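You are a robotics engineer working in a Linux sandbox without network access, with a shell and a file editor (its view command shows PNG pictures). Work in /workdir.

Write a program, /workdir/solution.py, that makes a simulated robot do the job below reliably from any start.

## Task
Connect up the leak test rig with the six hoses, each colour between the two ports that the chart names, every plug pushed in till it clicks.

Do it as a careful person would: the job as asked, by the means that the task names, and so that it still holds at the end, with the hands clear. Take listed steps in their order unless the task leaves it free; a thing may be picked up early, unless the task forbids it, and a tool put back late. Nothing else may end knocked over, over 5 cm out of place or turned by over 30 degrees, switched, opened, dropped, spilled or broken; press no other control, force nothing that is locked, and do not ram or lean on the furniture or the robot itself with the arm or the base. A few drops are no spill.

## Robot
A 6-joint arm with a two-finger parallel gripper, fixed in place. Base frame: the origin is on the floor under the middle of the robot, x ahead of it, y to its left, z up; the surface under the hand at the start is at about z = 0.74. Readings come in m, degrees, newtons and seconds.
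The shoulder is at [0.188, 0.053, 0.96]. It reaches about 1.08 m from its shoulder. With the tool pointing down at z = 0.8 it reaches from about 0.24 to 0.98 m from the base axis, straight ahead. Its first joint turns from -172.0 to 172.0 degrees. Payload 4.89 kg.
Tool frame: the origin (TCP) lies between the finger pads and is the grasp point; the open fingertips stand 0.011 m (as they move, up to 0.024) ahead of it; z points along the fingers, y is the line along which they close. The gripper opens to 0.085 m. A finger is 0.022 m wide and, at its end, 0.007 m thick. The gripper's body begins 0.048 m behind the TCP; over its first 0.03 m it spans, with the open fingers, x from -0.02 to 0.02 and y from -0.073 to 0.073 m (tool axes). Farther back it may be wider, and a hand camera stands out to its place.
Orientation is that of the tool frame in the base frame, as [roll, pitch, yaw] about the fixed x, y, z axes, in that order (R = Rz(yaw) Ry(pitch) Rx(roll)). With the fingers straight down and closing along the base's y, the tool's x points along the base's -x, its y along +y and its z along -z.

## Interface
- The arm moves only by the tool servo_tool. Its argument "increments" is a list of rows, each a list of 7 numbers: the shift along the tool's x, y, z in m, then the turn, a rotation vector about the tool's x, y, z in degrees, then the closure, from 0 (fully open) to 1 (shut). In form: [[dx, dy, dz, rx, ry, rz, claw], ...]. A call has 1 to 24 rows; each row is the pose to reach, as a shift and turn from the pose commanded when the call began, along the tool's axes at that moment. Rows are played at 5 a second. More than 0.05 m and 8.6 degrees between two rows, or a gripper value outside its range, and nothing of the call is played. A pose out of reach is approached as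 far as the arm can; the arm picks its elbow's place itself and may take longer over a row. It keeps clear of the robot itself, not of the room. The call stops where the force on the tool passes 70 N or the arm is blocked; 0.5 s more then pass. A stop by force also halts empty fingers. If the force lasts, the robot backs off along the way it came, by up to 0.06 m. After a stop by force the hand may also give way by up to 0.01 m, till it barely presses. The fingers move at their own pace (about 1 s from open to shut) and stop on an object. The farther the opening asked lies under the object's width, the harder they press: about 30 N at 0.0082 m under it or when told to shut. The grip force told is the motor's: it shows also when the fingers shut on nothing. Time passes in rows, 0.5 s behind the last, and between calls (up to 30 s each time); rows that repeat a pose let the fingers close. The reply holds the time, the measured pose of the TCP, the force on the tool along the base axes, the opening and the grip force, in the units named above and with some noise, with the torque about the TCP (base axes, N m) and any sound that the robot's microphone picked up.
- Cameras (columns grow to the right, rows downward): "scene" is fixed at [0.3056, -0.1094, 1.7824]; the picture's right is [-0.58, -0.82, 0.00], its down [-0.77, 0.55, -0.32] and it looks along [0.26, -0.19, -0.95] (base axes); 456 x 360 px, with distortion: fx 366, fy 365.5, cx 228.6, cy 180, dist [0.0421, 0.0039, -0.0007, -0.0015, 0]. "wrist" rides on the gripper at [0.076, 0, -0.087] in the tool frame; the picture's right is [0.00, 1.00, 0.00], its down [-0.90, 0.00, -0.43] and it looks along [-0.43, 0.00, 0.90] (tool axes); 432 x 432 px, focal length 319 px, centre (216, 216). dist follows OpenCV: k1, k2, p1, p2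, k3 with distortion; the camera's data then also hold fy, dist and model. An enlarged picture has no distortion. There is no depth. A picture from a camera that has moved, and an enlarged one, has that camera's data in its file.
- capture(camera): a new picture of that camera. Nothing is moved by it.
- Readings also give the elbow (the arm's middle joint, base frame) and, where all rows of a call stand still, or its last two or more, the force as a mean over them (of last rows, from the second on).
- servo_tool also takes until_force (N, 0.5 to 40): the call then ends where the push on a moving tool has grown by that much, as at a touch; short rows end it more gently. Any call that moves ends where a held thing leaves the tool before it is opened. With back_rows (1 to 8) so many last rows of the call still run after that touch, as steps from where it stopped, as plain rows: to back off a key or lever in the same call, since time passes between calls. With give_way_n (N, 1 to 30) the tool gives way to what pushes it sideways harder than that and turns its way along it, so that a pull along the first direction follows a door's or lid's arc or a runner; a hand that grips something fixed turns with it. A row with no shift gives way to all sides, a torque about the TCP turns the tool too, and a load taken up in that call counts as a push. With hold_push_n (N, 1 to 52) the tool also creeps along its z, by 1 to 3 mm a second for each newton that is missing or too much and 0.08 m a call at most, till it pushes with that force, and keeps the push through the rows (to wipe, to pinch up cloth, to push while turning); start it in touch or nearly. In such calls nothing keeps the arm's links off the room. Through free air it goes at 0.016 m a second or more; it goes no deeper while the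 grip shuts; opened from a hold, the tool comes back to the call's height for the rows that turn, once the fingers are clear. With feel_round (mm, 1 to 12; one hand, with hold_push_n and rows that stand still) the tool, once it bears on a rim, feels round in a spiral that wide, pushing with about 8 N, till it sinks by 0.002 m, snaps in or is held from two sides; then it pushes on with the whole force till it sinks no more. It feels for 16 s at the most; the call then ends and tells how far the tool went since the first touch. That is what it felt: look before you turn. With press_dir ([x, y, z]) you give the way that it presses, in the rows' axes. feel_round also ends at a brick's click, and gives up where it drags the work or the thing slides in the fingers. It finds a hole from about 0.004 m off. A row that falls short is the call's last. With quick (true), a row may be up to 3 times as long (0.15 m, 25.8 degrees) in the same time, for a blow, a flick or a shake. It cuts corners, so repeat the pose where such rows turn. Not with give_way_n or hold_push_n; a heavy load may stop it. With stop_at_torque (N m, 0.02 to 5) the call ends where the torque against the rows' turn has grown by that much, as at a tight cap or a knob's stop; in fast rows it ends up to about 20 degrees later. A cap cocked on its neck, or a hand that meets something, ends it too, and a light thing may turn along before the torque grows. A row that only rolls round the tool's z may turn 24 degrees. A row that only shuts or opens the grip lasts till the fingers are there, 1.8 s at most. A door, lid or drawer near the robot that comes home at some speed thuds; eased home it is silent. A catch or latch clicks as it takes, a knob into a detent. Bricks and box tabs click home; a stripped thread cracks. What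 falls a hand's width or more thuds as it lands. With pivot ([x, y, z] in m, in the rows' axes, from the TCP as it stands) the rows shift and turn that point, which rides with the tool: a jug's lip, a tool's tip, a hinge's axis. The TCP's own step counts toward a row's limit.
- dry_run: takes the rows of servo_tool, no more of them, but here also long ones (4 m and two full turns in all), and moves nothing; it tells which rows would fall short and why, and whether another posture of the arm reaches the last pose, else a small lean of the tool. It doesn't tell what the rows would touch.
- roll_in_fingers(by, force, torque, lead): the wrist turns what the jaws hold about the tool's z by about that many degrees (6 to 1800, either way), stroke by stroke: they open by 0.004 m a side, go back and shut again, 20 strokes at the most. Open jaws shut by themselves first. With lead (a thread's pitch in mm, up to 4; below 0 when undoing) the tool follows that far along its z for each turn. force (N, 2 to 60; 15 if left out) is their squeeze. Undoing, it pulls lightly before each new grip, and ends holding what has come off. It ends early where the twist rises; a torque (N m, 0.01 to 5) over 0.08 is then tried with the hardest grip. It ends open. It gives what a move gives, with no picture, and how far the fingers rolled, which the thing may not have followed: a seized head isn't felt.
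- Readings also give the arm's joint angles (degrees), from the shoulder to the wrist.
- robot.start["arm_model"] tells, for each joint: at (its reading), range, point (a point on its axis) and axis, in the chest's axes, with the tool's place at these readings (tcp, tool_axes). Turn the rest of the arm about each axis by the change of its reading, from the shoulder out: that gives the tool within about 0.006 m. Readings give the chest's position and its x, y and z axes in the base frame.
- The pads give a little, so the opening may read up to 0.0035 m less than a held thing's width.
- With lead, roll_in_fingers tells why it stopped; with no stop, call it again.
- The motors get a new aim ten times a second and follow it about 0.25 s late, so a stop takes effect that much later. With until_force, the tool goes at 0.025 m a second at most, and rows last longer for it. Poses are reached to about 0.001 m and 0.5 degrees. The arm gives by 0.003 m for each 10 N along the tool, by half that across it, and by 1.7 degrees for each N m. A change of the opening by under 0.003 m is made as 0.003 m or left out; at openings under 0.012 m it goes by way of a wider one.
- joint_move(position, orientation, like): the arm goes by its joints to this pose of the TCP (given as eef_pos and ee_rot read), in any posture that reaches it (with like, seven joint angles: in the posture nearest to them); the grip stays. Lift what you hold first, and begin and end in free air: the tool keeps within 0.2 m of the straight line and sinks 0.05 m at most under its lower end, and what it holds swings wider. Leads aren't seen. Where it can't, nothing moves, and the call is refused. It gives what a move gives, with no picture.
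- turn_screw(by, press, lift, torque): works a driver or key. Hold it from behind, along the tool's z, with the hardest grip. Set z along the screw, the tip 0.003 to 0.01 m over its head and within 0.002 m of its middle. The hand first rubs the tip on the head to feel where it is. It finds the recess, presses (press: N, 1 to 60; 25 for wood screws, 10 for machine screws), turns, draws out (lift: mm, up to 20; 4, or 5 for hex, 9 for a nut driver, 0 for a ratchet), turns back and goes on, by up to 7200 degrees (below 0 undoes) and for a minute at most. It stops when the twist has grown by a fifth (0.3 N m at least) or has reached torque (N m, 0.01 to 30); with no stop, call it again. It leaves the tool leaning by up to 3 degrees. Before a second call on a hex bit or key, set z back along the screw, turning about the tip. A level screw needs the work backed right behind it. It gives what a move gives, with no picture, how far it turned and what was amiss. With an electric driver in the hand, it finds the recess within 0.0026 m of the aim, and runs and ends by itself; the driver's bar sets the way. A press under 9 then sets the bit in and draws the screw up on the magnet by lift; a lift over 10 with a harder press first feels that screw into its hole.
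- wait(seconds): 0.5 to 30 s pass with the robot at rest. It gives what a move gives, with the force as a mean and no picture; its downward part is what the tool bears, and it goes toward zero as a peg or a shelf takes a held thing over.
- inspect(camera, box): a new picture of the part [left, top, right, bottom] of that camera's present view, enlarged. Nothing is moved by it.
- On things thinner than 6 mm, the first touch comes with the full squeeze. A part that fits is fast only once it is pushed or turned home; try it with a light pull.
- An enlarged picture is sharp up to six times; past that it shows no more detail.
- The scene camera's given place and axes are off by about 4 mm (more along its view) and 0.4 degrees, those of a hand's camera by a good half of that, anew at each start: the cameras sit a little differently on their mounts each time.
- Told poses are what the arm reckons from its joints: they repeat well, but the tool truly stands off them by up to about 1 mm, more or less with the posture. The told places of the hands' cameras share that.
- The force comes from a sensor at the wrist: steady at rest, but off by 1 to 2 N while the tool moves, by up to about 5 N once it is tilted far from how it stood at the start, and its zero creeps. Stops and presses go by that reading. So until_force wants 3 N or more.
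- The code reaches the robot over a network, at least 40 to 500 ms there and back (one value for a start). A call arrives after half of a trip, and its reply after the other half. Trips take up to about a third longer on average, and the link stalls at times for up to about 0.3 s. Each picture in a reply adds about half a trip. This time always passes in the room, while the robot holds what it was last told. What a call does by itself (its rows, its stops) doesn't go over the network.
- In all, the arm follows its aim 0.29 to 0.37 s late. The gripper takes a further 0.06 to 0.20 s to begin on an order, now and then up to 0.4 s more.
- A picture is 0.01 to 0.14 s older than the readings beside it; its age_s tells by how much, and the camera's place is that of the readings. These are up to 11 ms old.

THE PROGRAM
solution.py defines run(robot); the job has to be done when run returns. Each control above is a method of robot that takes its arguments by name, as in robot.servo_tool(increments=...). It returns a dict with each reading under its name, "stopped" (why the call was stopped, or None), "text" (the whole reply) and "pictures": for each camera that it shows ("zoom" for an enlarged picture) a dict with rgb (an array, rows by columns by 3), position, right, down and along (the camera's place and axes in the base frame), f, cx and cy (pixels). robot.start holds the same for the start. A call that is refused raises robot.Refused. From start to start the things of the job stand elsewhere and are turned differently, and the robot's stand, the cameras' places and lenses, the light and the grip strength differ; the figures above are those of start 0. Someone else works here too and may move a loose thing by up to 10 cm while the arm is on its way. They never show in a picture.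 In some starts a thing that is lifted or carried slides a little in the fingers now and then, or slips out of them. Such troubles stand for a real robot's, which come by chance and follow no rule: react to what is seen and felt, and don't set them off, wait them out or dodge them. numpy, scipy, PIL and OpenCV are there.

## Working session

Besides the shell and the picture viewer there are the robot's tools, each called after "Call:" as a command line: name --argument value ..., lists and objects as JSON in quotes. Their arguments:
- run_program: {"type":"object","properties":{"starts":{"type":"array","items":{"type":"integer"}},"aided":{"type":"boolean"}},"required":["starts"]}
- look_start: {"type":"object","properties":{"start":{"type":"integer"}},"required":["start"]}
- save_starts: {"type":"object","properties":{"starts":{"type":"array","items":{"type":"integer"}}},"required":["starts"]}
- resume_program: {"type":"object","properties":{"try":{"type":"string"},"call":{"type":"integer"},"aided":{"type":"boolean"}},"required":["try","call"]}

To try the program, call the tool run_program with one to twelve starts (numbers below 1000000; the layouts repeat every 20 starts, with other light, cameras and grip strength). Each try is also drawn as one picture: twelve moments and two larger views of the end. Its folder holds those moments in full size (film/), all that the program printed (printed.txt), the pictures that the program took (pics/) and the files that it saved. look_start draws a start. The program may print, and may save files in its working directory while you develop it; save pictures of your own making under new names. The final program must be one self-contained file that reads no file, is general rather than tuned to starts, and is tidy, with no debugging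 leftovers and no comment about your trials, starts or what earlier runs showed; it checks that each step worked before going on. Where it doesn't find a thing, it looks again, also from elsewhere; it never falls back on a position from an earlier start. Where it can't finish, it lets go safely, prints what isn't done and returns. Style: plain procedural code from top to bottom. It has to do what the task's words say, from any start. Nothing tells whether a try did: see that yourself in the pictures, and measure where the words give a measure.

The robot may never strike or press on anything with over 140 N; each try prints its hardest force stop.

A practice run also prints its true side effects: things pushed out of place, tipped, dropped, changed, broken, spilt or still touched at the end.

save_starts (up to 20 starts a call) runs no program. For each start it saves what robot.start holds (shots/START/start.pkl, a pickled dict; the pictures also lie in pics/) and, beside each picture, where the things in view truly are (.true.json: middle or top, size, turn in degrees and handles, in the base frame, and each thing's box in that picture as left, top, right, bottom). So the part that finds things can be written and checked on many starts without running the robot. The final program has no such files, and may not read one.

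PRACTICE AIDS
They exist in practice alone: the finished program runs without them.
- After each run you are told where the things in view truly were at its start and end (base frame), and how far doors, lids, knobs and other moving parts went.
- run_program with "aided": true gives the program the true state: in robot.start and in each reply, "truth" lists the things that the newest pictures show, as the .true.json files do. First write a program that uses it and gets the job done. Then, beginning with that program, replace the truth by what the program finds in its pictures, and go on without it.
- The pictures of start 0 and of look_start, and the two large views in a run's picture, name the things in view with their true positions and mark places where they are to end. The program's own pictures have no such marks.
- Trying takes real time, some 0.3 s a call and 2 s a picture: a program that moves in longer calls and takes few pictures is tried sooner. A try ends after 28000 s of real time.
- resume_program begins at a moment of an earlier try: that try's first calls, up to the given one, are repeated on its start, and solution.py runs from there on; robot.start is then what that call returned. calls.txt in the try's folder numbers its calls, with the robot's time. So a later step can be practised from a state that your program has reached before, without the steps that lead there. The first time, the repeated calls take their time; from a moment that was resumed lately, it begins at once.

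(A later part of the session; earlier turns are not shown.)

```bash
cd /workdir/dev; ls; wc -l src/*; cat src/b_rig.py
```

```text
base.py
build.py
col.py
ed.py
final_a.py
g.py
g2.py
lib.py
load.py
m1.py
mont.py
p_core.py
p_ring0.py
p_see.py
show.py
sm.py
src
src_015
src_018
survey_run.py
survey_run2.py
t1.py
t10.py
t11.py
t12.py
t13.py
t14.py
t2.py
t3.py
t4.py
t5.py
t6.py
t7.py
t8.py
t9.py
v.py
v2.py
v3.py
vis.py
x1.py
x2.py
x3.py
x4.py
x5.py
x6.py
x7.py
  151 src/a_core.py
  111 src/b_rig.py
  121 src/c_chart.py
  201 src/d_see.py
  256 src/e_plan.py
  497 src/f_work.py
   20 src/z_dbg.py
 1357 total


# ---------------------------------------------------------------- the rig and its ports

def find_rings(pic):
    """Pixel centres and widths of the brass rings with a hole in them."""
    hsv = cv2.cvtColor(pic["rgb"].astype(np.float32) / 255, cv2.COLOR_RGB2HSV)
    found = []
    for level in (0.42, 0.5, 0.35, 0.58):
        mask = (hsv[..., 0] > 22) & (hsv[..., 0] < 56) & (hsv[..., 1] > level) & (hsv[..., 2] > 0.08)
        outlines, tree = cv2.findContours(mask.astype(np.uint8), cv2.RETR_CCOMP, cv2.CHAIN_APPROX_NONE)
        for k, outline in enumerate(outlines):
            if tree[0, k, 3] >= 0 or tree[0, k, 2] < 0 or len(outline) < 24:
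                continue
            centre, (minor, major), _ = cv2.fitEllipse(outline)
            hole = max((o for o, t in zip(outlines, tree[0]) if t[3] == k), key=cv2.contourArea)
            area = np.pi / 4 * minor * major
            if (minor > 0.4 * major and 0.9 < cv2.contourArea(outline) / area < 1.1
                    and 0.12 < cv2.contourArea(hole) / area < 0.6
                    and np.linalg.norm(hole[:, 0].mean(0) - centre) < 0.12 * major
                    and all(np.linalg.norm(np.subtract(centre, c)) > 0.5 * major for c, _ in found)):
                found.append((np.array(centre), major + 1))
    return found


def ring_places(pic):
    """(place, pixel) of each ring that has the size of a port at a port's height."""
    places = []
    for centre, width in find_rings(pic):
        point = on_plane(pic, centre, UP * (TABLE_Z + PORT_HEIGHT))
        depth = (point - pic["at"]) @ pic["axes"][:, 2]
        if depth > 0 and 0.75 < width * depth / pic["f"] / (2 * RING_RADIUS) < 1.3:
            places.append((point, centre))
    return places


def fit_row(points):
    """The largest set of points on one line, from left to right, and the heading that faces it."""
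    points, best = np.array(points), []
    for i, a in enumerate(points):
        for b in points[:i]:
            if np.linalg.norm(a - b) > 0.03:
                near = points[np.abs((points - a) @ np.cross(UP, unit(a - b))) < 0.007]
                best = near if len(near) > len(best) else best
    if len(best) < 3:
        return [], None
    normal = np.cross(UP, np.linalg.svd(best - best.mean(0))[2][0])
    yaw = yaw_of(normal * np.sign(normal @ best[0]))
    return best[np.argsort(best @ heading(yaw - 90))], yaw


def hose_bearing(S):
    """The heading from the base to the thin coloured things that the scene camera shows on the table."""
    pic = calibrated(S["robot"].capture(camera="scene")["pictures"]["scene"], np.zeros(6))
    logs = np.log(cv2.GaussianBlur(pic["rgb"].astype(np.float32), (0, 0), 0.8) + 10)
    tints = logs - logs.mean(2, keepdims=True)
    stripes = np.linalg.norm(tints - cv2.GaussianBlur(tints, (0, 0), 5), axis=2)
    points = on_plane(pic, np.argwhere(stripes > np.percentile(stripes, 98))[:, ::-1], UP * TABLE_Z)
    points = points[np.abs(np.linalg.norm(points[:, :2], axis=1) - 0.7) < 0.25]
    return yaw_of(np.median(points, 0) if len(points) else pose(S)[0])


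def find_row(S):
    """Sweep the table behind the hoses for the row of ports, then follow it to both ends."""
    for azimuth in hose_bearing(S) + np.array([0, 12, -12, 24, -24, 36, -36]):
        move(S, (heading(azimuth) * 0.5 + UP * (TABLE_Z + 0.26), tool_axes(azimuth, 25)))
        row, yaw = fit_row([q for q, _ in ring_places(look(S, heading(azimuth) * 0.8 + UP * TABLE_Z, 0.36))])
        for k in range(8 if len(row) else 0):
            end = row[0] + heading(yaw + 90) * 0.05 if k % 2 == 0 else row[-1] + heading(yaw - 90) * 0.05
            move(S, aim(S, end if k < 6 else row.mean(0), yaw, 50, 0.3, 30))
            new = [q for q, _ in ring_places(look(S)) if np.linalg.norm(row - q, axis=1).min() > 0.02]
            row, yaw = fit_row([*row, *new])
            if len(row) == PORT_COUNT:
                return row, yaw
    return None, None


def adjust(S, row, yaw, pictures):
    """Fit the camera's mount and the row of ports together to all sightings of the rings."""
    middle = row.mean(0)
    spacing = (row - middle) @ heading(yaw - 90)
    sightings = [(pic, np.linalg.norm(row - q, axis=1).argmin(), pixel) for pic in pictures
                 for q, pixel in ring_places(pic) if np.linalg.norm(row - q, axis=1).min() < 0.016]

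    def ports(x):
        return middle + heading(yaw) * x[6] + UP * x[7] + np.outer(spacing + x[9:], heading(yaw - 90 + 100 * x[8]))

    def misses(x):
        errors = [(project(calibrated(pic, x[:6]), ports(x)[k]) - pixel) * 1000 / pic["f"]
                  for pic, k, pixel in sightings]
        return np.r_[np.ravel(errors), x[:3] / 0.003, x[3:6] / 0.005, x[9:] / 0.02]

    fit = least_squares(misses, np.zeros(9 + len(row)), loss="soft_l1", x_scale=0.001)
    S.update(mount=fit.x[:6], ports=ports(fit.x), yaw=yaw + 100 * fit.x[8])
    S["length"] = rig_place(S, S["ports"][-1])[0]
    note(S, "adjust", len(sightings), np.sqrt(np.mean(fit.fun ** 2)), fit.x[:6] * 1000, S["ports"][0], S["yaw"], S["length"])  #dbg
    return len(sightings) > 2 * PORT_COUNT and np.median(np.abs(fit.fun)) < 1.5


def measure_rig(S):
    row, yaw = find_row(S)
    if row is None:
        return False
    pictures = []
    for share in (0.22, 0.78):
        target = row[0] + (row[-1] - row[0]) * share
        for turn, slant, lean, roll in ((-30, 55, 35, 0), (0, 52, 15, -25), (0, 58, 40, 25), (30, 55, 25, 0)):
            move(S, aim(S, target, yaw + turn, slant, 0.27, lean, roll))
            pictures += [look(S, target + heading(yaw + 90) * side, 0.18) for side in (0.07, -0.07)]
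    keep(S, "cal", pictures=pictures, row=row, yaw=yaw)  #dbg
    return adjust(S, row, yaw, pictures)
```

```bash
cd /workdir/dev; cat src/a_core.py; cat build.py
```

```text
"""Connects the leak test rig's hoses to the ports that its chart names.

The wrist camera finds the ports and reads the chart. Then, plug by plug, the robot surveys the table, moves aside what
is in the way, takes the plug, lines it up by sight and touch, and pushes it in till it clicks.

S is the dict of all that is known so far. Places on the table are often given in the rig's own terms: "along" it to
the right from its first port, and "out" from its front panel.
"""
import cv2
import numpy as np
from scipy.optimize import least_squares, linear_sum_assignment
from scipy.spatial.transform import Rotation

UP = np.array([0.0, 0.0, 1.0])
TABLE_Z = 0.74
PORT_COUNT = 12
PORT_HEIGHT = 0.04
RING_RADIUS = 0.008
FULL_OPENING = 0.085
FINGERTIP = 0.0243
PAD_HALF = 0.011
SIDE_ROOM = 0.29


# ---------------------------------------------------------------- geometry, moves and pictures

def unit(v):
    return np.asarray(v, float) / np.linalg.norm(v)


def heading(yaw):
    return np.array([np.cos(np.radians(yaw)), np.sin(np.radians(yaw)), 0.0])


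def yaw_of(v):
    return float(np.degrees(np.arctan2(v[1], v[0])))


def tool_axes(yaw, lean=0.0):
    """Fingers down and leaning toward the heading yaw, with the camera behind them."""
    return Rotation.from_euler("ZY", [yaw, -lean], degrees=True).as_matrix() @ np.diag([-1.0, 1.0, -1.0])


def pose(S):
    reply = S["reply"]
    return np.array(reply["eef_pos"]), Rotation.from_euler("xyz", reply["ee_rot"], degrees=True).as_matrix()


def row_to(S, start, target):
    (p, R), (q, Q) = start, target
    turn = Rotation.from_matrix(R.T @ Q).as_rotvec(degrees=True)
    return [float(x) for x in (*(R.T @ (q - p)), *turn, 1 - S["opening"] / FULL_OPENING)]


def overhang(S, target):
    """How far the hand or the forearm, which stands out to the hand's right, would leave the room beside the rig."""
    p, R = target
    wrist = p - R[:, 2] * 0.24
    forearm = wrist - heading(yaw_of(wrist)) * 0.1 + heading(yaw_of(wrist) - 90) * 0.13
    along = rig_place(S, [p, p + R @ S["camera"]["at"], wrist, forearm])[0]
    return max(0.0, along.max() - S["length"] - SIDE_ROOM)


def move(S, *targets, step=0.04, rest=1, **options):
    """Go through the targets, each a (position, axes) pair, in straight lines. False if the arm was stopped."""
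    path = [pose(S)]
    for q, Q in targets:
        if "ports" in S:
            q = q + heading(S["yaw"] + 90) * overhang(S, (q, Q))
        p, R = path[-1]
        turn = Rotation.from_matrix(R.T @ Q).as_rotvec()
        n = max(1, int(np.ceil(max(np.linalg.norm(q - p) / step, np.degrees(np.linalg.norm(turn)) / 8))))
        path += [(p + (q - p) * k / n, R @ Rotation.from_rotvec(turn * k / n).as_matrix()) for k in range(1, n + 1)]
    path += [path[-1]] * rest
    for first in range(1, len(path), 20):
        rows = [row_to(S, path[first - 1], target) for target in path[first:first + 20]]
        S["reply"] = S["robot"].servo_tool(increments=rows, **options)
        S["heard"] += str(S["reply"].get("heard", ""))
        note(S, "   mv", len(rows), options, S["reply"]["eef_pos"], S["reply"]["wrist_force"], S["reply"]["opening"], (S["reply"]["stopped"] or "")[:50], S["reply"].get("heard", ""))  #dbg
        stop = S["reply"]["stopped"] or ""
        if "left the tool" in stop or "blocked" in stop:
            print("The arm was blocked." if "blocked" in stop else "A hose slipped out of the fingers.")
        if stop or np.linalg.norm(pose(S)[0] - path[first + len(rows) - 1][0]) > 0.03:
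            return False
    return True


def shift(S, offset, **options):
    p, R = pose(S)
    return move(S, (p + offset, R), **options)


def set_fingers(S, opening):
    S["opening"] = opening
    shift(S, np.zeros(3))


def reaches(S, target):
    return not S["robot"].dry_run(increments=[row_to(S, pose(S), target)]).get("would fall short")


def told_camera(pic):
    u, _, vt = np.linalg.svd(np.column_stack([pic["right"], pic["down"], pic["along"]]))
    return np.array(pic["position"], float), u @ vt


def calibrated(pic, mount):
    position, axes = told_camera(pic)
    return dict(pic, at=position + axes @ mount[:3], axes=axes @ Rotation.from_rotvec(mount[3:]).as_matrix())


def project(pic, points):
    local = (np.asarray(points) - pic["at"]) @ pic["axes"]
    return local[..., :2] / np.maximum(local[..., 2:], 1e-3) * pic["f"] + [pic["cx"] - 0.5, pic["cy"] - 0.5]


def on_plane(pic, pixels, point, normal=UP):
    xy = (np.asarray(pixels, float) - [pic["cx"] - 0.5, pic["cy"] - 0.5]) / pic["f"]
    rays = np.concatenate([xy, np.ones_like(xy[..., :1])], -1) @ pic["axes"].T
    return pic["at"] + rays * (((point - pic["at"]) @ normal) / (rays @ normal))[..., None]


def look(S, target=None, width=None):
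    """A wrist picture, or the part of it that shows so wide a field around the target, enlarged."""
    if target is None:
        return calibrated(S["robot"].capture(camera="wrist")["pictures"]["wrist"], S["mount"])
    p, R = pose(S)
    camera = dict(S["camera"], at=p + R @ S["camera"]["at"], axes=R @ S["camera"]["axes"])
    size = camera["rgb"].shape[0]
    half = min(size // 2, int(camera["f"] * width / 2 / np.linalg.norm(target - camera["at"])))
    u, v = (int(x) for x in project(camera, target).clip(half, size - half))
    reply = S["robot"].inspect(camera="wrist", box=[u - half, v - half, u + half, v + half])
    return calibrated(reply["pictures"]["zoom"], S["mount"])


def aim(S, target, yaw, slant, distance, lean, roll=0.0):
    """The tool pose that puts the camera at this distance from the target, slant degrees off the vertical."""
    sight = heading(yaw) * np.sin(np.radians(slant)) - UP * np.cos(np.radians(slant))
    R = Rotation.from_rotvec(sight * roll, degrees=True).as_matrix() @ tool_axes(yaw, lean)
    return target - sight * distance - R @ S["camera"]["at"], R


def rig_point(S, along, out, z):
    """The point that far right of the first port and that far in front of the panel."""
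    along, out = np.asarray(along, float)[..., None], np.asarray(out, float)[..., None]
    return S["ports"][0] * [1, 1, 0] + along * heading(S["yaw"] - 90) - out * heading(S["yaw"]) + UP * z


def rig_place(S, points):
    offset = np.asarray(points) - S["ports"][0]
    return offset @ heading(S["yaw"] - 90), -offset @ heading(S["yaw"])
import glob,sys
final='final' in sys.argv
t=''
for f in sorted(glob.glob('/workdir/dev/src/*.py')):
    if final and 'z_dbg' in f: continue
    t+=''.join(l for l in open(f) if not(final and l.rstrip().endswith('#dbg')))
for a in sys.argv[1:]:
    if a.endswith('.py'): t+='\n\n'+open(a).read()
open('/workdir/solution.py','w').write(t); compile(t,'s','exec'); print(len(t.splitlines()),'lines')
```

```bash
cd /workdir/dev; cat src/c_chart.py src/d_see.py
```

```text
# ---------------------------------------------------------------- reading the chart

CHART_LEAN = np.radians(17)


def flatten(pic, middle, right, down, width, height, step):
    """A rectangle about the middle, as seen square on."""
    x, y = np.meshgrid(np.arange(-width / 2, width / 2, step), np.arange(-height / 2, height / 2, step))
    pixels = project(pic, middle + x[..., None] * right + y[..., None] * down).astype(np.float32)
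    return cv2.remap(pic["rgb"], pixels, None, cv2.INTER_LINEAR).astype(np.float32)


def letters(patch):
    """The letter-sized dark marks within the largest stretch of white paper."""
    grey = cv2.GaussianBlur(patch.mean(2), (0, 0), 0.7)
    ink, paper = np.percentile(grey, (2, 75))
    white = (grey >= ink + 0.8 * (paper - ink)).astype(np.uint8)
    sheet = max(cv2.findContours(white, cv2.RETR_EXTERNAL, cv2.CHAIN_APPROX_SIMPLE)[0], key=cv2.contourArea)
    inside = cv2.erode(cv2.fillConvexPoly(np.zeros_like(white), cv2.convexHull(sheet), 1), disc(1))
    dark = inside * (grey < 0.45 * ink + 0.55 * paper)
    _, marks, stats, _ = cv2.connectedComponentsWithStats(dark)
    top, height = stats[:, cv2.CC_STAT_TOP] / len(dark), stats[:, cv2.CC_STAT_HEIGHT] / len(dark)
    return dark * ((height > 0.14) & (height < 0.8) & (top > 0.03) & (top + height < 0.97))[marks]


def word(marks, height=24):
    """The marks cut to their bounds and scaled to one height."""
    x, y, w, h = cv2.boundingRect(np.ascontiguousarray(marks))
    if not w:
        return np.zeros((height, height), np.float32)
    return cv2.resize(marks[y:y + h, x:x + w].astype(np.float32), (max(1, w * height // h), height))


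def difference(one, other):
    """How unlike two lines of text are when their columns are paired off, from left to right, in the best way."""
    one, other = (cv2.GaussianBlur(np.pad(line, ((0, 0), (3, 3))), (0, 0), 1.5).T for line in (one, other))
    gaps = ((one[:, None] - other[None]) ** 2).mean(2)
    total = np.r_[0.0, np.full(len(other) - 1, np.inf)]
    for row in gaps[1:]:
        skipping = np.r_[np.inf, np.inf, total[:-2] + row[1:-1]]
        total = row + np.minimum(np.minimum(total, skipping) + 0.02, np.r_[np.inf, total[:-1]])
    return min(total[-1], len(one)) / len(one)


def port_names(S, turn):
    """Each port's name as a line of text: its module's name, then the word above the port."""
    names, step = [], 0.0004
    places = rig_place(S, S["ports"])[0]
    for module in np.split(places, np.flatnonzero(np.diff(places) > 0.048) + 1):
        middle, width = rig_point(S, module.mean(), 0.0, S["ports"][0, 2] + 0.026), np.ptp(module) + 0.048
        move(S, aim(S, middle, S["yaw"] + turn, 58, 0.27, 42))
        pic = look(S, middle, width + 0.025)
        keep(S, "label", pictures=[pic])  #dbg
        marks = letters(flatten(pic, middle, heading(S["yaw"] - 90), -UP, width, 0.032, step))
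        third = len(marks) // 3
        split = third + marks[third:2 * third].sum(1).argmin()
        for place in module - module.mean() + width / 2:
            own = marks[split:, int((place - 0.019) / step):int((place + 0.019) / step)]
            names.append(np.hstack([word(marks[:split]), np.zeros((24, 11), np.float32), word(own)]))
    return names


def paper_colour(patch):
    return np.percentile(patch.reshape(-1, 3), 75, axis=0).clip(1)


def colour_patches(page):
    """The box of each colour's patch on the page, told apart by the order of their hues. None if one isn't seen."""
    inked = (page / paper_colour(page)).min(2) < 0.55
    outlines = cv2.findContours(inked.astype(np.uint8), cv2.RETR_LIST, cv2.CHAIN_APPROX_SIMPLE)[0]
    patches = []
    for outline in sorted(outlines, key=cv2.contourArea, reverse=True):
        x, y, w, h = cv2.boundingRect(outline)
        if h > 15 and 2.5 < w / h < 6 and cv2.contourArea(outline) > 0.8 * w * h and w < x < len(page[0]) - 2 * w:
            ink = np.median(page[y:y + h, x:x + w][inked[y:y + h, x:x + w]], 0) / paper_colour(page[y:y + h, x - w:x])
            hue, _, value = cv2.cvtColor(ink[None, None].astype(np.float32), cv2.COLOR_RGB2HSV)[0, 0]
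            patches.append((value < 0.4, (hue + 60) % 360, (x, y, w, h)))
    patches = sorted(patches[:len(COLOURS)])
    widths = [box[2] for _, _, box in patches]
    if [dark for dark, _, _ in patches] != [colour == "black" for colour in COLOURS] or min(widths) < 0.7 * max(widths):
        return None
    return {colour: box for colour, (_, _, box) in zip(COLOURS, patches)}


def chart_entries(S, middle):
    """The lines of text left and right of each colour's patch, in the order of COLOURS. Also notes the white."""
    pic = look(S, middle, 0.56)
    keep(S, "chart", pictures=[pic])  #dbg
    right, down = heading(S["yaw"] - 90), -heading(S["yaw"]) * np.sin(CHART_LEAN) - UP * np.cos(CHART_LEAN)
    patches = colour_patches(flatten(pic, middle, right, down, 0.6, 0.45, 0.001))
    if patches is None:
        return None
    strips = []
    for colour in COLOURS:
        x, y, w, h = np.array(patches[colour]) * 0.001
        for side in (-1, 1):
            centre = middle + right * (x + w / 2 + side * (1.4 * w + 0.002) - 0.3) + down * (y + h / 2 - 0.225)
            pic = look(S, centre, 2.2 * w)
            keep(S, "entry", pictures=[pic])  #dbg
            strips.append(flatten(pic, centre, right, down, 1.8 * w, 1.3 * h, 0.0005))
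    S["white"] = np.median(sorted(map(paper_colour, strips), key=np.sum)[:3], 0)
    return [word(letters(strip)) for strip in strips]


def read_chart(S):
    """The two ports of each colour, found by matching the chart's lettering with that on the rig. None if unclear."""
    for aside, distance, turn in ((0.0, 0.52, 0), (0.0, 0.6, 12), (-0.1, 0.56, -12), (0.1, 0.56, 0)):
        middle = rig_point(S, S["length"] / 2 + aside, -0.2, TABLE_Z + 0.25)
        move(S, aim(S, middle, S["yaw"], 72, distance, 57))
        entries = chart_entries(S, middle)
        if entries is None:
            continue
        names = port_names(S, turn)
        differences = np.array([[difference(entry, name) for name in names] for entry in entries])
        rows, ports = linear_sum_assignment(differences)
        note(S, "names", ports, -100 * differences[rows, ports], -100 * np.sort(differences, 1)[:, 1], S["white"])  #dbg
        if np.sum((differences[rows, ports] > 0.04) | (differences.argmin(1) != ports)) <= 1:
            return {colour: tuple(sorted(pair)) for colour, pair in zip(COLOURS, ports.reshape(-1, 2).tolist())}
    return None


# ---------------------------------------------------------------- seeing plugs

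COLOURS = ["red", "orange", "yellow", "green", "blue", "black"]
HUES = {"red": (-25, 12), "orange": (12, 33), "yellow": (44, 66), "green": (95, 175), "blue": (205, 240),
        "brass": (33, 44)}
KINDS = COLOURS + ["brass", "steel", "table", "unseen"]
BLUE, BLACK, BRASS, STEEL, TABLE, UNSEEN = range(4, 10)

# The plug from its hose to its tip, about the middle of its body: (from, to, radius there, radius here).
HOSE = (-0.031, -0.0205, 0.003, 0.003)
FERRULE = (-0.0205, -0.0105, 0.0040, 0.0056)
BODY = (-0.0105, 0.0105, 0.008, 0.008)
NUT = (0.0105, 0.0165, 0.0078, 0.0078)
NIPPLE = (0.0165, 0.0305, 0.003, 0.003)
PARTS = [HOSE, FERRULE, BODY, NUT, NIPPLE]
SHOULDER, TIP = NIPPLE[:2]
LYING_Z = TABLE_Z + 0.007


def hue_kinds(rgb):
    """For white-balanced pixels: the kind that their hue tells, or TABLE where they are pale."""
    hue, strength, _ = np.moveaxis(cv2.cvtColor(rgb.astype(np.float32), cv2.COLOR_RGB2HSV), -1, 0)
    hue = np.where(hue > 300, hue - 360, hue)
    kinds = np.full(hue.shape, TABLE, np.uint8)
    for name, (low, high) in HUES.items():
        kinds[(hue >= low) & (hue < high) & (strength > (0.43 if 20 < high < 70 else 0.3))] = KINDS.index(name)
    return kinds


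def disc(radius):
    return cv2.getStructuringElement(cv2.MORPH_ELLIPSE, (2 * int(round(radius)) + 1,) * 2)


def pixel_kinds(S, pic):
    """What each pixel shows: one of the hose colours, brass, steel or the bare table."""
    rgb = cv2.GaussianBlur(pic["rgb"].astype(np.float32), (0, 0), 0.6) / S["white"].astype(np.float32) + 0.002
    kinds = hue_kinds(rgb)
    logs = np.log(rgb)
    shade, tint = logs.mean(2), logs[..., 2] - logs[..., 0]
    scale = pic["f"] / np.linalg.norm(on_plane(pic, np.divide(shade.shape, 2), UP * TABLE_Z) - pic["at"])
    pale = kinds == TABLE
    grey = pale & (tint > -0.12)
    grey &= ~cv2.morphologyEx((grey & (shade > np.median(shade) - 0.3)).astype(np.uint8), cv2.MORPH_OPEN,
                              np.ones((int(0.02 * scale) | 1,) * 2, np.uint8)).astype(bool)
    plain = pale & ~grey
    for _ in range(2):
        small = cv2.resize(np.dstack([shade * plain, plain]).astype(np.float32), None, fx=1 / 8, fy=1 / 8,
                           interpolation=cv2.INTER_AREA)
        small = cv2.GaussianBlur(small, (0, 0), 0.02 * scale / 8) + 1e-4 * small.mean((0, 1)) + 1e-9
        lighter = shade - cv2.resize(small[..., 0] / small[..., 1], shade.shape[::-1])
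        plain = pale & ~grey & (lighter > -0.3)
    kinds[grey] = STEEL
    dull = pale | (kinds == BLUE) & (tint < 0.45)
    kinds[dull & (lighter < -0.4) & (tint > -0.12 + 0.5 * (lighter + 0.5).clip(-0.6, 0))] = BLACK
    return kinds


def part_weights(colour):
    """For each part of a plug of this colour, how much each kind of pixel speaks for it."""
    own = KINDS.index(colour)
    weights = np.full((len(PARTS), len(KINDS)), -0.3, np.float32)
    hose, ferrule, body, nut, nipple = weights
    weights[:, TABLE], weights[:, own], weights[:, UNSEEN] = -1.0, -1.0, 0.0
    hose[own] = body[own] = ferrule[STEEL] = nut[BRASS] = nipple[STEEL] = 1.0
    hose[BRASS] = body[BRASS] = -0.7
    hose[STEEL] = body[STEEL] = -0.2 if own == BLACK else -1.0
    nipple[[BLACK, BLUE]] = 0.3
    ferrule[BLACK] = max(ferrule[BLACK], -0.3) + 0.6
    nut[[KINDS.index("orange"), KINDS.index("yellow")]] = 0.4
    nut[TABLE] = -0.6
    return weights


def plug_axis(plug):
    return heading(plug["yaw"]) * np.cos(np.radians(plug["pitch"])) + UP * np.sin(np.radians(plug["pitch"]))


def seated_plug(S, port, colour):
    return {"colour": colour, "at": S["ports"][port] - heading(S["yaw"]) * SHOULDER, "yaw": S["yaw"],
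            "pitch": 0.0, "roll": 0.0}


def plug_outlines(pic, plug):
    """(part, outline in sixteenths of a pixel) for the plug's parts, the farthest first."""
    axis, side = plug_axis(plug), heading(plug["yaw"] + 90)
    top, eye = np.cross(axis, side), (pic["at"] - plug["at"]) @ axis
    outlines = []
    for k in sorted(range(len(PARTS)), key=lambda k: -abs(eye - (PARTS[k][0] + PARTS[k][1]) / 2)):
        start, end, wide, narrow = PARTS[k]
        angles = np.radians(np.arange(0, 360, 60 if PARTS[k] in (BODY, NUT) else 20) + plug["roll"])
        rim = np.outer(np.cos(angles), side) + np.outer(np.sin(angles), top)
        pixels = project(pic, plug["at"] + np.vstack([axis * start + rim * wide, axis * end + rim * narrow]))
        outlines.append((k, cv2.convexHull((pixels.clip(-3000, 3000) * 16).astype(np.int32))))
    return outlines


def plug_picture(pic, plug):
    """Each pixel of the plug numbered by its part, from 1."""
    drawn = np.zeros(pic["rgb"].shape[:2], np.uint8)
    for k, outline in plug_outlines(pic, plug):
        cv2.fillConvexPoly(drawn, outline, k + 1, shift=4)
    return drawn


def plug_support(pic, evidence, plug):
    """The summed evidence under the drawn plug."""
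    drawn = plug_picture(pic, plug)
    x, y, w, h = cv2.boundingRect(drawn)
    v, u = np.nonzero(drawn[y:y + h, x:x + w])
    return float(evidence[v + y, u + x, drawn[v + y, u + x] - 1].sum())


def plug_area(pic, plug):
    return 0.8 * cv2.contourArea(cv2.convexHull(np.vstack([o for _, o in plug_outlines(pic, plug)]))) / 256 + 1


def weigh(pic, colour):
    return cv2.GaussianBlur(part_weights(colour).T[pic["kinds"]], (0, 0), 1.0)


def fit_plug(views, plug, shifts, angles, penalty=lambda plug: 0.0, steps=(4, 2, 1, 0.5, 0.25)):
    """Nudge a plug by the shifts (1 mm each) and in the named angles until it covers its pixels best."""
    nudges = [("at", 0.001 * way) for way in shifts] + [(name, 8.0 if name == "roll" else 2.0) for name in angles]
    areas = [plug_area(pic, plug) for pic, _ in views]

    def merit(trial):
        return np.mean([plug_support(*view, trial) / area for view, area in zip(views, areas)]) - penalty(trial)

    best = merit(plug)
    for step in steps:
        for _ in range(12):
            before = best
            for name, change in nudges:
                for sign in (step, -step):
                    trial = dict(plug, **{name: plug[name] + sign * change})
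                    score = merit(trial)
                    if score > best:
                        best, plug = score, trial
                        break
            if best < before + 1e-4:
                break
    scores = [plug_support(*view, plug) / plug_area(view[0], plug) for view in views]
    return dict(plug, score=np.mean(scores), least=min(scores))


def sort_pixels(S, pic):
    """The picture with its pixel kinds, in which the rig, the seated plugs and the fingers are blanked out."""
    kinds = pixel_kinds(S, pic)
    pixels = np.dstack(np.meshgrid(np.arange(kinds.shape[1]), np.arange(kinds.shape[0])))
    along, out = rig_place(S, on_plane(pic, pixels, UP * LYING_Z))
    crossing = rig_place(S, on_plane(pic, pixels, S["ports"][0], heading(S["yaw"])))[0]
    beside = [np.abs(x - S["length"] / 2) - S["length"] / 2 for x in (along, crossing)]
    kinds[(out < 0.008) & (beside[0] < 0.04) | (out < 0) & (beside[1] < 0.04) | (out < -0.16)] = UNSEEN
    for port, colour in S["seated"].items():
        kinds[cv2.dilate(plug_picture(pic, seated_plug(S, port, colour)), disc(2)) > 0] = UNSEEN
    p, R = pose(S)
    for side in (1, -1):
        inner = S["reply"]["opening"] / 2 - 0.003
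        corners = [(x, side * y, z) for x in (-0.014, 0.014)
                   for y, z in ((inner, 0.026), (inner + 0.013, 0.026), (inner, -0.05), (inner + 0.06, -0.04))]
        cv2.fillConvexPoly(kinds, cv2.convexHull(project(pic, p + np.array(corners) @ R.T).astype(np.int32)), UNSEEN)
    return dict(pic, kinds=kinds)


def kinds_at(pic, points):
    pixels = project(pic, points).astype(np.float32)
    flat = pixels.reshape(len(pixels), -1, 2)
    return cv2.remap(pic["kinds"], flat, None, cv2.INTER_NEAREST, borderValue=UNSEEN).reshape(pixels.shape[:-1])


def spot_plugs(S, pic, colour):
    """Plugs of one colour on or near the table, by matching a flat pattern and then the solid shape."""
    v, u = np.nonzero(cv2.erode((pic["kinds"] == KINDS.index(colour)).astype(np.uint8), disc(1)))
    if len(u) < 30:
        return []
    along, out = (np.arange(max(x.min(), -0.5) - 0.045, min(x.max(), 1.1) + 0.045, 0.0015)
                  for x in rig_place(S, on_plane(pic, np.column_stack([u, v]), UP * LYING_Z)))
    if not len(along) or not len(out):
        return []
    layers = part_weights(colour)[:, kinds_at(pic, rig_point(S, *np.meshgrid(along, out), LYING_Z + 0.003))]
    x, y = np.meshgrid(*[np.arange(-22, 23) * 0.0015] * 2)
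    turns, scores = np.arange(-180, 180, 15), []
    for turn in np.radians(turns):
        ahead, aside = -x * np.sin(turn) - y * np.cos(turn), x * np.cos(turn) - y * np.sin(turn)
        patterns = [((ahead >= a) & (ahead < b) & (np.abs(aside) < (r + q) / 2)).astype(np.float32)
                    for a, b, r, q in PARTS]
        scores.append(sum(cv2.filter2D(layer, -1, pattern, borderType=cv2.BORDER_CONSTANT)
                          for layer, pattern in zip(layers, patterns)) / np.sum(patterns))
    best, which = np.max(scores, 0), np.argmax(scores, 0)
    views, found = [(pic, weigh(pic, colour))], []
    for _ in range(4):
        row, col = np.unravel_index(best.argmax(), best.shape)
        if best[row, col] < 0.12:
            break
        cv2.circle(best, (int(col), int(row)), 8, -1.0, -1)
        plug = {"colour": colour, "at": rig_point(S, along[col], out[row], LYING_Z), "eye": pic["at"],
                "yaw": S["yaw"] + turns[which[row, col]], "pitch": 0.0, "roll": 0.0}
        found.append(fit_plug(views, plug, [heading(plug["yaw"]), heading(plug["yaw"] + 90)], ["yaw"], steps=(2, 1)))
    return found
```

```bash
cd /workdir/dev; cat src/e_plan.py
```

```text
# ---------------------------------------------------------------- surveying the table

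CELL = 0.0015
ALONG, OUT = np.meshgrid(np.arange(-0.36, 0.9, CELL), np.arange(-0.06, 0.5, CELL))


def open_ports(S, colour):
    return [port for port in S["chart"][colour] if port not in S["seated"]]


def port_along(S, port):
    return rig_place(S, S["ports"][port])[0]


def overview(S, ends, out):
    """Four pictures from above, along a line that overshoots the rig's ends."""
    places = np.linspace(-ends, S["length"] + ends, 4) + 0.02 * (len(S["jobs"]) % 3 - 1)
    S["opening"] = FULL_OPENING
    pictures = []
    for along in places[::-1] if rig_place(S, pose(S)[0])[0] > S["length"] / 2 else places:
        move(S, aim(S, rig_point(S, along, out, TABLE_Z), S["yaw"], 15, 0.41, 0))
        pictures.append(sort_pixels(S, look(S)))
    return pictures


def loose_plugs(S, pictures, colour):
    found = []
    spotted = [plug for pic in pictures for plug in spot_plugs(S, pic, colour) if plug["score"] > 0.15]
    for plug in sorted(spotted, key=lambda plug: -plug["score"]):
        if all(np.linalg.norm(plug["at"] - other["at"]) > 0.014 for other in found):
            found.append(plug)
    return found[:len(open_ports(S, colour))]


def survey(S, colour):
    """Look down on the table, and farther afield if need be. Gives the pictures and the loose plugs by colour."""
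    pictures = []
    for ends, out in ((0.09, 0.12), (0.1, 0.31), (0.2, 0.05)):
        pictures += overview(S, ends, out)
        found = any(plug["score"] > 0.3 for plug in loose_plugs(S, pictures, colour))
        if found and (len(open_ports(S, colour)) == 1 or len(pictures) > 4):
            break
    plugs = {colour: loose_plugs(S, pictures, colour) for colour in S["chart"] if open_ports(S, colour)}
    keep(S, "survey", pictures=pictures, plugs=sum(plugs.values(), []))  #dbg
    note(S, "survey", *["%s %.2f(%.3f,%.3f,%d)" % (q["colour"], q["score"], *rig_place(S, q["at"]), wrap(q["yaw"] - S["yaw"])) for q in sum(plugs.values(), [])])  #dbg
    return pictures, plugs


def table_map(S, pictures):
    """What lies on the table, cell by cell, each cell taken from the nearest camera that sees it."""
    points = rig_point(S, ALONG, OUT, TABLE_Z + 0.004)
    kinds = np.array([kinds_at(pic, points) for pic in pictures])
    distances = np.array([np.linalg.norm(points - pic["at"], axis=-1) for pic in pictures]) + (kinds == UNSEEN)
    return np.take_along_axis(kinds, distances.argmin(0)[None], 0)[0]


def hose_pieces(S, table, colour, plugs):
    """The map's cells numbered by the pieces in which the hose shows; it is in one piece if nothing lies on it."""
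    own = ((table == KINDS.index(colour)) & (OUT > 0.012)).astype(np.uint8)
    if colour == "black":
        own[cv2.dilate((table < BLACK).astype(np.uint8), disc(2)) > 0] = 0
    for along, out in (rig_place(S, plug["at"]) for plug in plugs):
        own[np.hypot(ALONG - along, OUT - out) < 0.024] = 0
    own = cv2.dilate(cv2.morphologyEx(own, cv2.MORPH_OPEN, np.ones((2, 2), np.uint8)), disc(1))
    _, pieces, stats, _ = cv2.connectedComponentsWithStats(own)
    return pieces * (stats[:, cv2.CC_STAT_AREA] > 70)[pieces]


def clutter(table, colour, along, out):
    """The share of the table around that place which things other than this hose take up."""
    weights = np.exp(-((ALONG - along) ** 2 + (OUT - out) ** 2) / 0.0012)
    return np.average(~np.isin(table, (TABLE, UNSEEN, KINDS.index(colour))), weights=weights + 1e-12)


# ---------------------------------------------------------------- judging grips

GRIP_OPENING = 0.023
EASY_REACH = 0.85

# Outer points of the hand in the tool frame, with the fingers at GRIP_OPENING.
HAND = np.array([(x, side * y, z) for side in (1, -1) for x, y, z in (
    (0.011, 0.019, 0.024), (-0.011, 0.019, 0.024), (0.011, 0.025, 0.018), (-0.011, 0.025, 0.018),
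    (0.014, 0.05, -0.02), (-0.014, 0.05, -0.02), (0.02, 0.07, -0.06), (-0.02, 0.07, -0.06),
    (-0.054, 0.018, -0.082), (-0.054, 0.018, -0.125), (0.1, 0.04, -0.082), (0.1, 0.04, -0.125),
    (0.083, 0.0, -0.08), (-0.035, 0.035, -0.2), (0.035, 0.035, -0.2))])


def beyond_ends(S, along):
    return np.abs(along - S["length"] / 2) - S["length"] / 2


def overreach(point):
    return max(0.0, np.linalg.norm(point[:2]) - EASY_REACH)


def hits_rig(S, target):
    """Whether the hand would meet the rig, its chart or a connected plug, or leave the room around them."""
    points = target[0] + HAND @ target[1].T
    along, out = rig_place(S, points)
    if overhang(S, target) > 0 or out.min() < -0.18:
        return True
    top = TABLE_Z + np.select([out < -0.13, out < -0.009, out < 0.003, out < 0.008], [0.45, 0.146, 0.09, 0.009], -1)
    if np.any((points[:, 2] < top) & (beyond_ends(S, along) < 0.04)):
        return True
    low = (points[:, 2] < S["ports"][0, 2] + 0.012) & (out < 0.04)
    return any(np.any(low & (np.abs(along - port_along(S, port)) < 0.012)) for port in S["seated"])


def grip_pose(plug, lean, back):
    """The tool pose that takes the plug that far behind its middle, with the fingertips just under its axis."""
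    point = plug["at"] - plug_axis(plug) * back
    slant = np.radians(lean + plug["pitch"])
    under = point[2] - max(TABLE_Z + 0.001, point[2] - 0.0065)
    R = tool_axes(plug["yaw"], lean + plug["pitch"])
    return point - R[:, 2] * (FINGERTIP + (PAD_HALF * abs(np.sin(slant)) - under) / np.cos(slant)), R


def crowding(pictures, target, inner=0.0105):
    """How much of the fingers' way down is not seen to be free, from 0 to 1."""
    x, y, z = np.meshgrid(np.linspace(-PAD_HALF, PAD_HALF, 9), np.arange(inner, 0.026, 0.0012),
                          FINGERTIP - np.array([0.001, 0.004, 0.008, 0.014, 0.022, 0.032]), indexing="ij")
    swept = (y < 0.0195) | (z < FINGERTIP - 0.007)
    worst = 0.0
    for side in (1, -1):
        points = target[0] + np.stack([x, side * y, z], -1) @ target[1].T
        kinds = np.array([kinds_at(pic, points) for pic in pictures])
        blocked = swept & ~np.any(kinds == TABLE, 0) & ~np.all(kinds == UNSEEN, 0)
        worst = max(worst, blocked.any(2).mean())
    return worst


def plug_grips(S, pictures, plug):
    """(cost, tool pose) for each way to take the plug so that it can be pushed in, the best first."""
    pictures = [dict(pic, kinds=np.where(cv2.dilate(plug_picture(pic, plug), disc(1)), UNSEEN, pic["kinds"]))
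                for pic in pictures]
    grips = []
    for lean in (15, 12, 20, 26):
        for back in (0.003, 0.0, 0.007):
            target = grip_pose(plug, lean, back)
            if not hits_rig(S, target) and -20 < lean + plug["pitch"] < 32:
                cost = crowding(pictures, target) + 0.003 * abs(lean - 15) + 10 * abs(back - 0.003)
                grips.append((cost, target))
    return sorted(grips, key=lambda grip: grip[0])


def misses_at(misses, colour, point):
    return sum(c == colour and np.linalg.norm((q - point)[:2]) < 0.02 for c, q in misses)


def plug_risk(S, pictures, plug):
    """From 0 for a plug that lies free and is seen well, up to several for one that can hardly be taken."""
    grips = plug_grips(S, pictures, plug)
    return (3 * (grips[0][0] if grips else 1.0) + 2 * misses_at(S["misses"], plug["colour"], plug["at"])
            + 1.5 * max(0.0, 0.75 - plug["score"]) + overreach(plug["at"]))


# ---------------------------------------------------------------- choosing what to do next

# A hose springs into a U. Hung from one plug and lowered, it lays its other plug this far to the side.
SPAN = 0.095

# Ways to lower a hanging hose, measured from its first port toward the side that it curves to:
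# where the held plug comes down (aside, out), where the free plug ends up (aside, out), and a cost.
LANDINGS = [((0.02, 0.18), (0.14, 0.1), 0.0), ((0.0, 0.1), (0.112, 0.06), 0.15),
            ((0.1, 0.2), (0.157, 0.164), 0.1), ((-0.1, 0.2), (0.085, 0.04), 0.4)]


def first_port(S, colour, side):
    return min(S["chart"][colour]) if side > 0 else max(S["chart"][colour])


def work_order(S):
    """The unfinished hoses from one end of the rig on, so that free plugs land beyond the finished hoses.

    One that is begun comes first, and one that has long resisted comes last.
    """
    return sorted((colour for colour in S["chart"] if open_ports(S, colour)), key=lambda colour: (
        sum(job["aim"] == colour for job in S["jobs"]) // 16, len(open_ports(S, colour)),
        S["side"] * first_port(S, colour, S["side"])))


def work_zone(S, colour):
    """The map's cells that the hose sweeps over while it is connected."""
    aside = S["side"] * (ALONG - port_along(S, first_port(S, colour, S["side"])))
    width = np.ptp([port_along(S, port) for port in S["chart"][colour]])
    return (aside > -0.02) & (aside < max(0.19, width + 0.025)) & (OUT < 0.37)


def curve_side(S, plug, plugs):
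    """1 if the hose curves to the right of this plug, -1 if to the left."""
    behind = [other["at"] - 0.12 * plug_axis(other) for other in plugs if other is not plug]
    if not behind:
        return S["side"]
    return 1 if (behind[0] - plug["at"]) @ heading(plug["yaw"] - 90) > 0 else -1


def plan_landing(S, table, colour, side):
    """The first port of a hose that curves to this side, and where to lower it so that its other plug lies free."""
    port = first_port(S, colour, side)
    along, options = port_along(S, port), []
    for (aside, out), (end_aside, end_out), cost in LANDINGS:
        landing = (along + side * aside, out)
        cost += 4 * clutter(table, colour, along + side * end_aside, end_out)
        cost += 1.5 * clutter(table, colour, along + side * (aside + SPAN), out + 0.015)
        options.append((cost + 0.2 * S["landings"].count((colour, landing)), landing))
    return port, min(options)[1]


def plan_parking(S, table, plug, side):
    """Where to lay a hose down: on empty table, in easy reach, and out of the way of the hoses that come before it."""
    colour, order = plug["colour"], work_order(S)
    taken = ~np.isin(table, (TABLE, UNSEEN, KINDS.index(colour))) + 0.1 * (table == UNSEEN)
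    zones = [work_zone(S, other) for other in order[:order.index(colour)]]
    options = []
    for middle in np.arange(-0.2, S["length"] + 0.14, 0.015):
        for out in (0.02, 0.11, 0.15, 0.19, 0.23, 0.27):
            along = middle - side * SPAN / 2
            if out < 0.11 and beyond_ends(S, along) < 0.12:
                continue
            box = np.ix_(np.abs(OUT[:, 0] - out - 0.075) < 0.125, np.abs(ALONG[0] - middle) < SPAN / 2 + 0.035)
            overlaps = [min(1.0, 6 * zone[box].mean()) for zone in zones] + [0.0]
            cost = 30 * taken[box].mean() + 3 * overlaps[0] + max(overlaps) + out
            cost += 10 * max(overreach(rig_point(S, middle + end * SPAN / 2, out, TABLE_Z)) for end in (1, -1))
            options.append((cost + 0.2 * abs(along - rig_place(S, plug["at"])[0]), (along, out)))
    note(S, "parking", min(options))  #dbg
    return min(options)[1]


def choose(S, pictures, table, plugs):
    """The next job: to connect a plug, to park a hose that is in the way, or to free a plug that can't be taken."""
    aim_colour = work_order(S)[0]
    pieces = {colour: hose_pieces(S, table, colour, plugs[colour]) for colour in plugs}
    loose = [colour for colour in plugs if len(open_ports(S, colour)) == 2]
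    blockers = [colour for colour in loose if aim_colour in loose and colour != aim_colour
                and np.count_nonzero(pieces[colour][work_zone(S, aim_colour)]) > 50]
    near = cv2.dilate(np.any([pieces[colour] for colour in (aim_colour, *blockers)], 0).astype(np.uint8), disc(28))
    done = [(job["kind"], job["colour"]) for job in S["jobs"] if job["aim"] == aim_colour and job["changed"]]
    jobs = []
    for colour in plugs:
        urgency = 2.0 * len(blockers) if colour == aim_colour else 0.0
        if colour == aim_colour or colour in blockers:
            jobs.append((1.8 + urgency + 0.6 * done.count(("free", colour)), "free", colour, None))
        buried = 0.25 * min(3, len(np.unique(pieces[colour])) - 2) if colour in loose else 0.0
        for plug in plugs[colour]:
            risk = plug_risk(S, pictures, plug) + buried
            if colour == aim_colour:
                awkward = colour in loose and curve_side(S, plug, plugs[colour]) != S["side"]
                jobs.append((risk + urgency + 1.6 * awkward, "connect", colour, plug))
            if colour in loose and np.any(pieces[colour][near > 0]):
                jobs.append((risk + 1.2 * (colour not in blockers) + 0.6 * done.count(("park", colour)),
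                             "park", colour, plug))
    note(S, "jobs", aim_colour, blockers, *["%s:%s %.2f" % (j[1], j[2], j[0]) for j in sorted(jobs, key=lambda job: job[0])[:6]])  #dbg
    _, kind, colour, plug = min(jobs, key=lambda job: job[0])
    return {"aim": aim_colour, "kind": kind, "colour": colour, "plug": plug}
```

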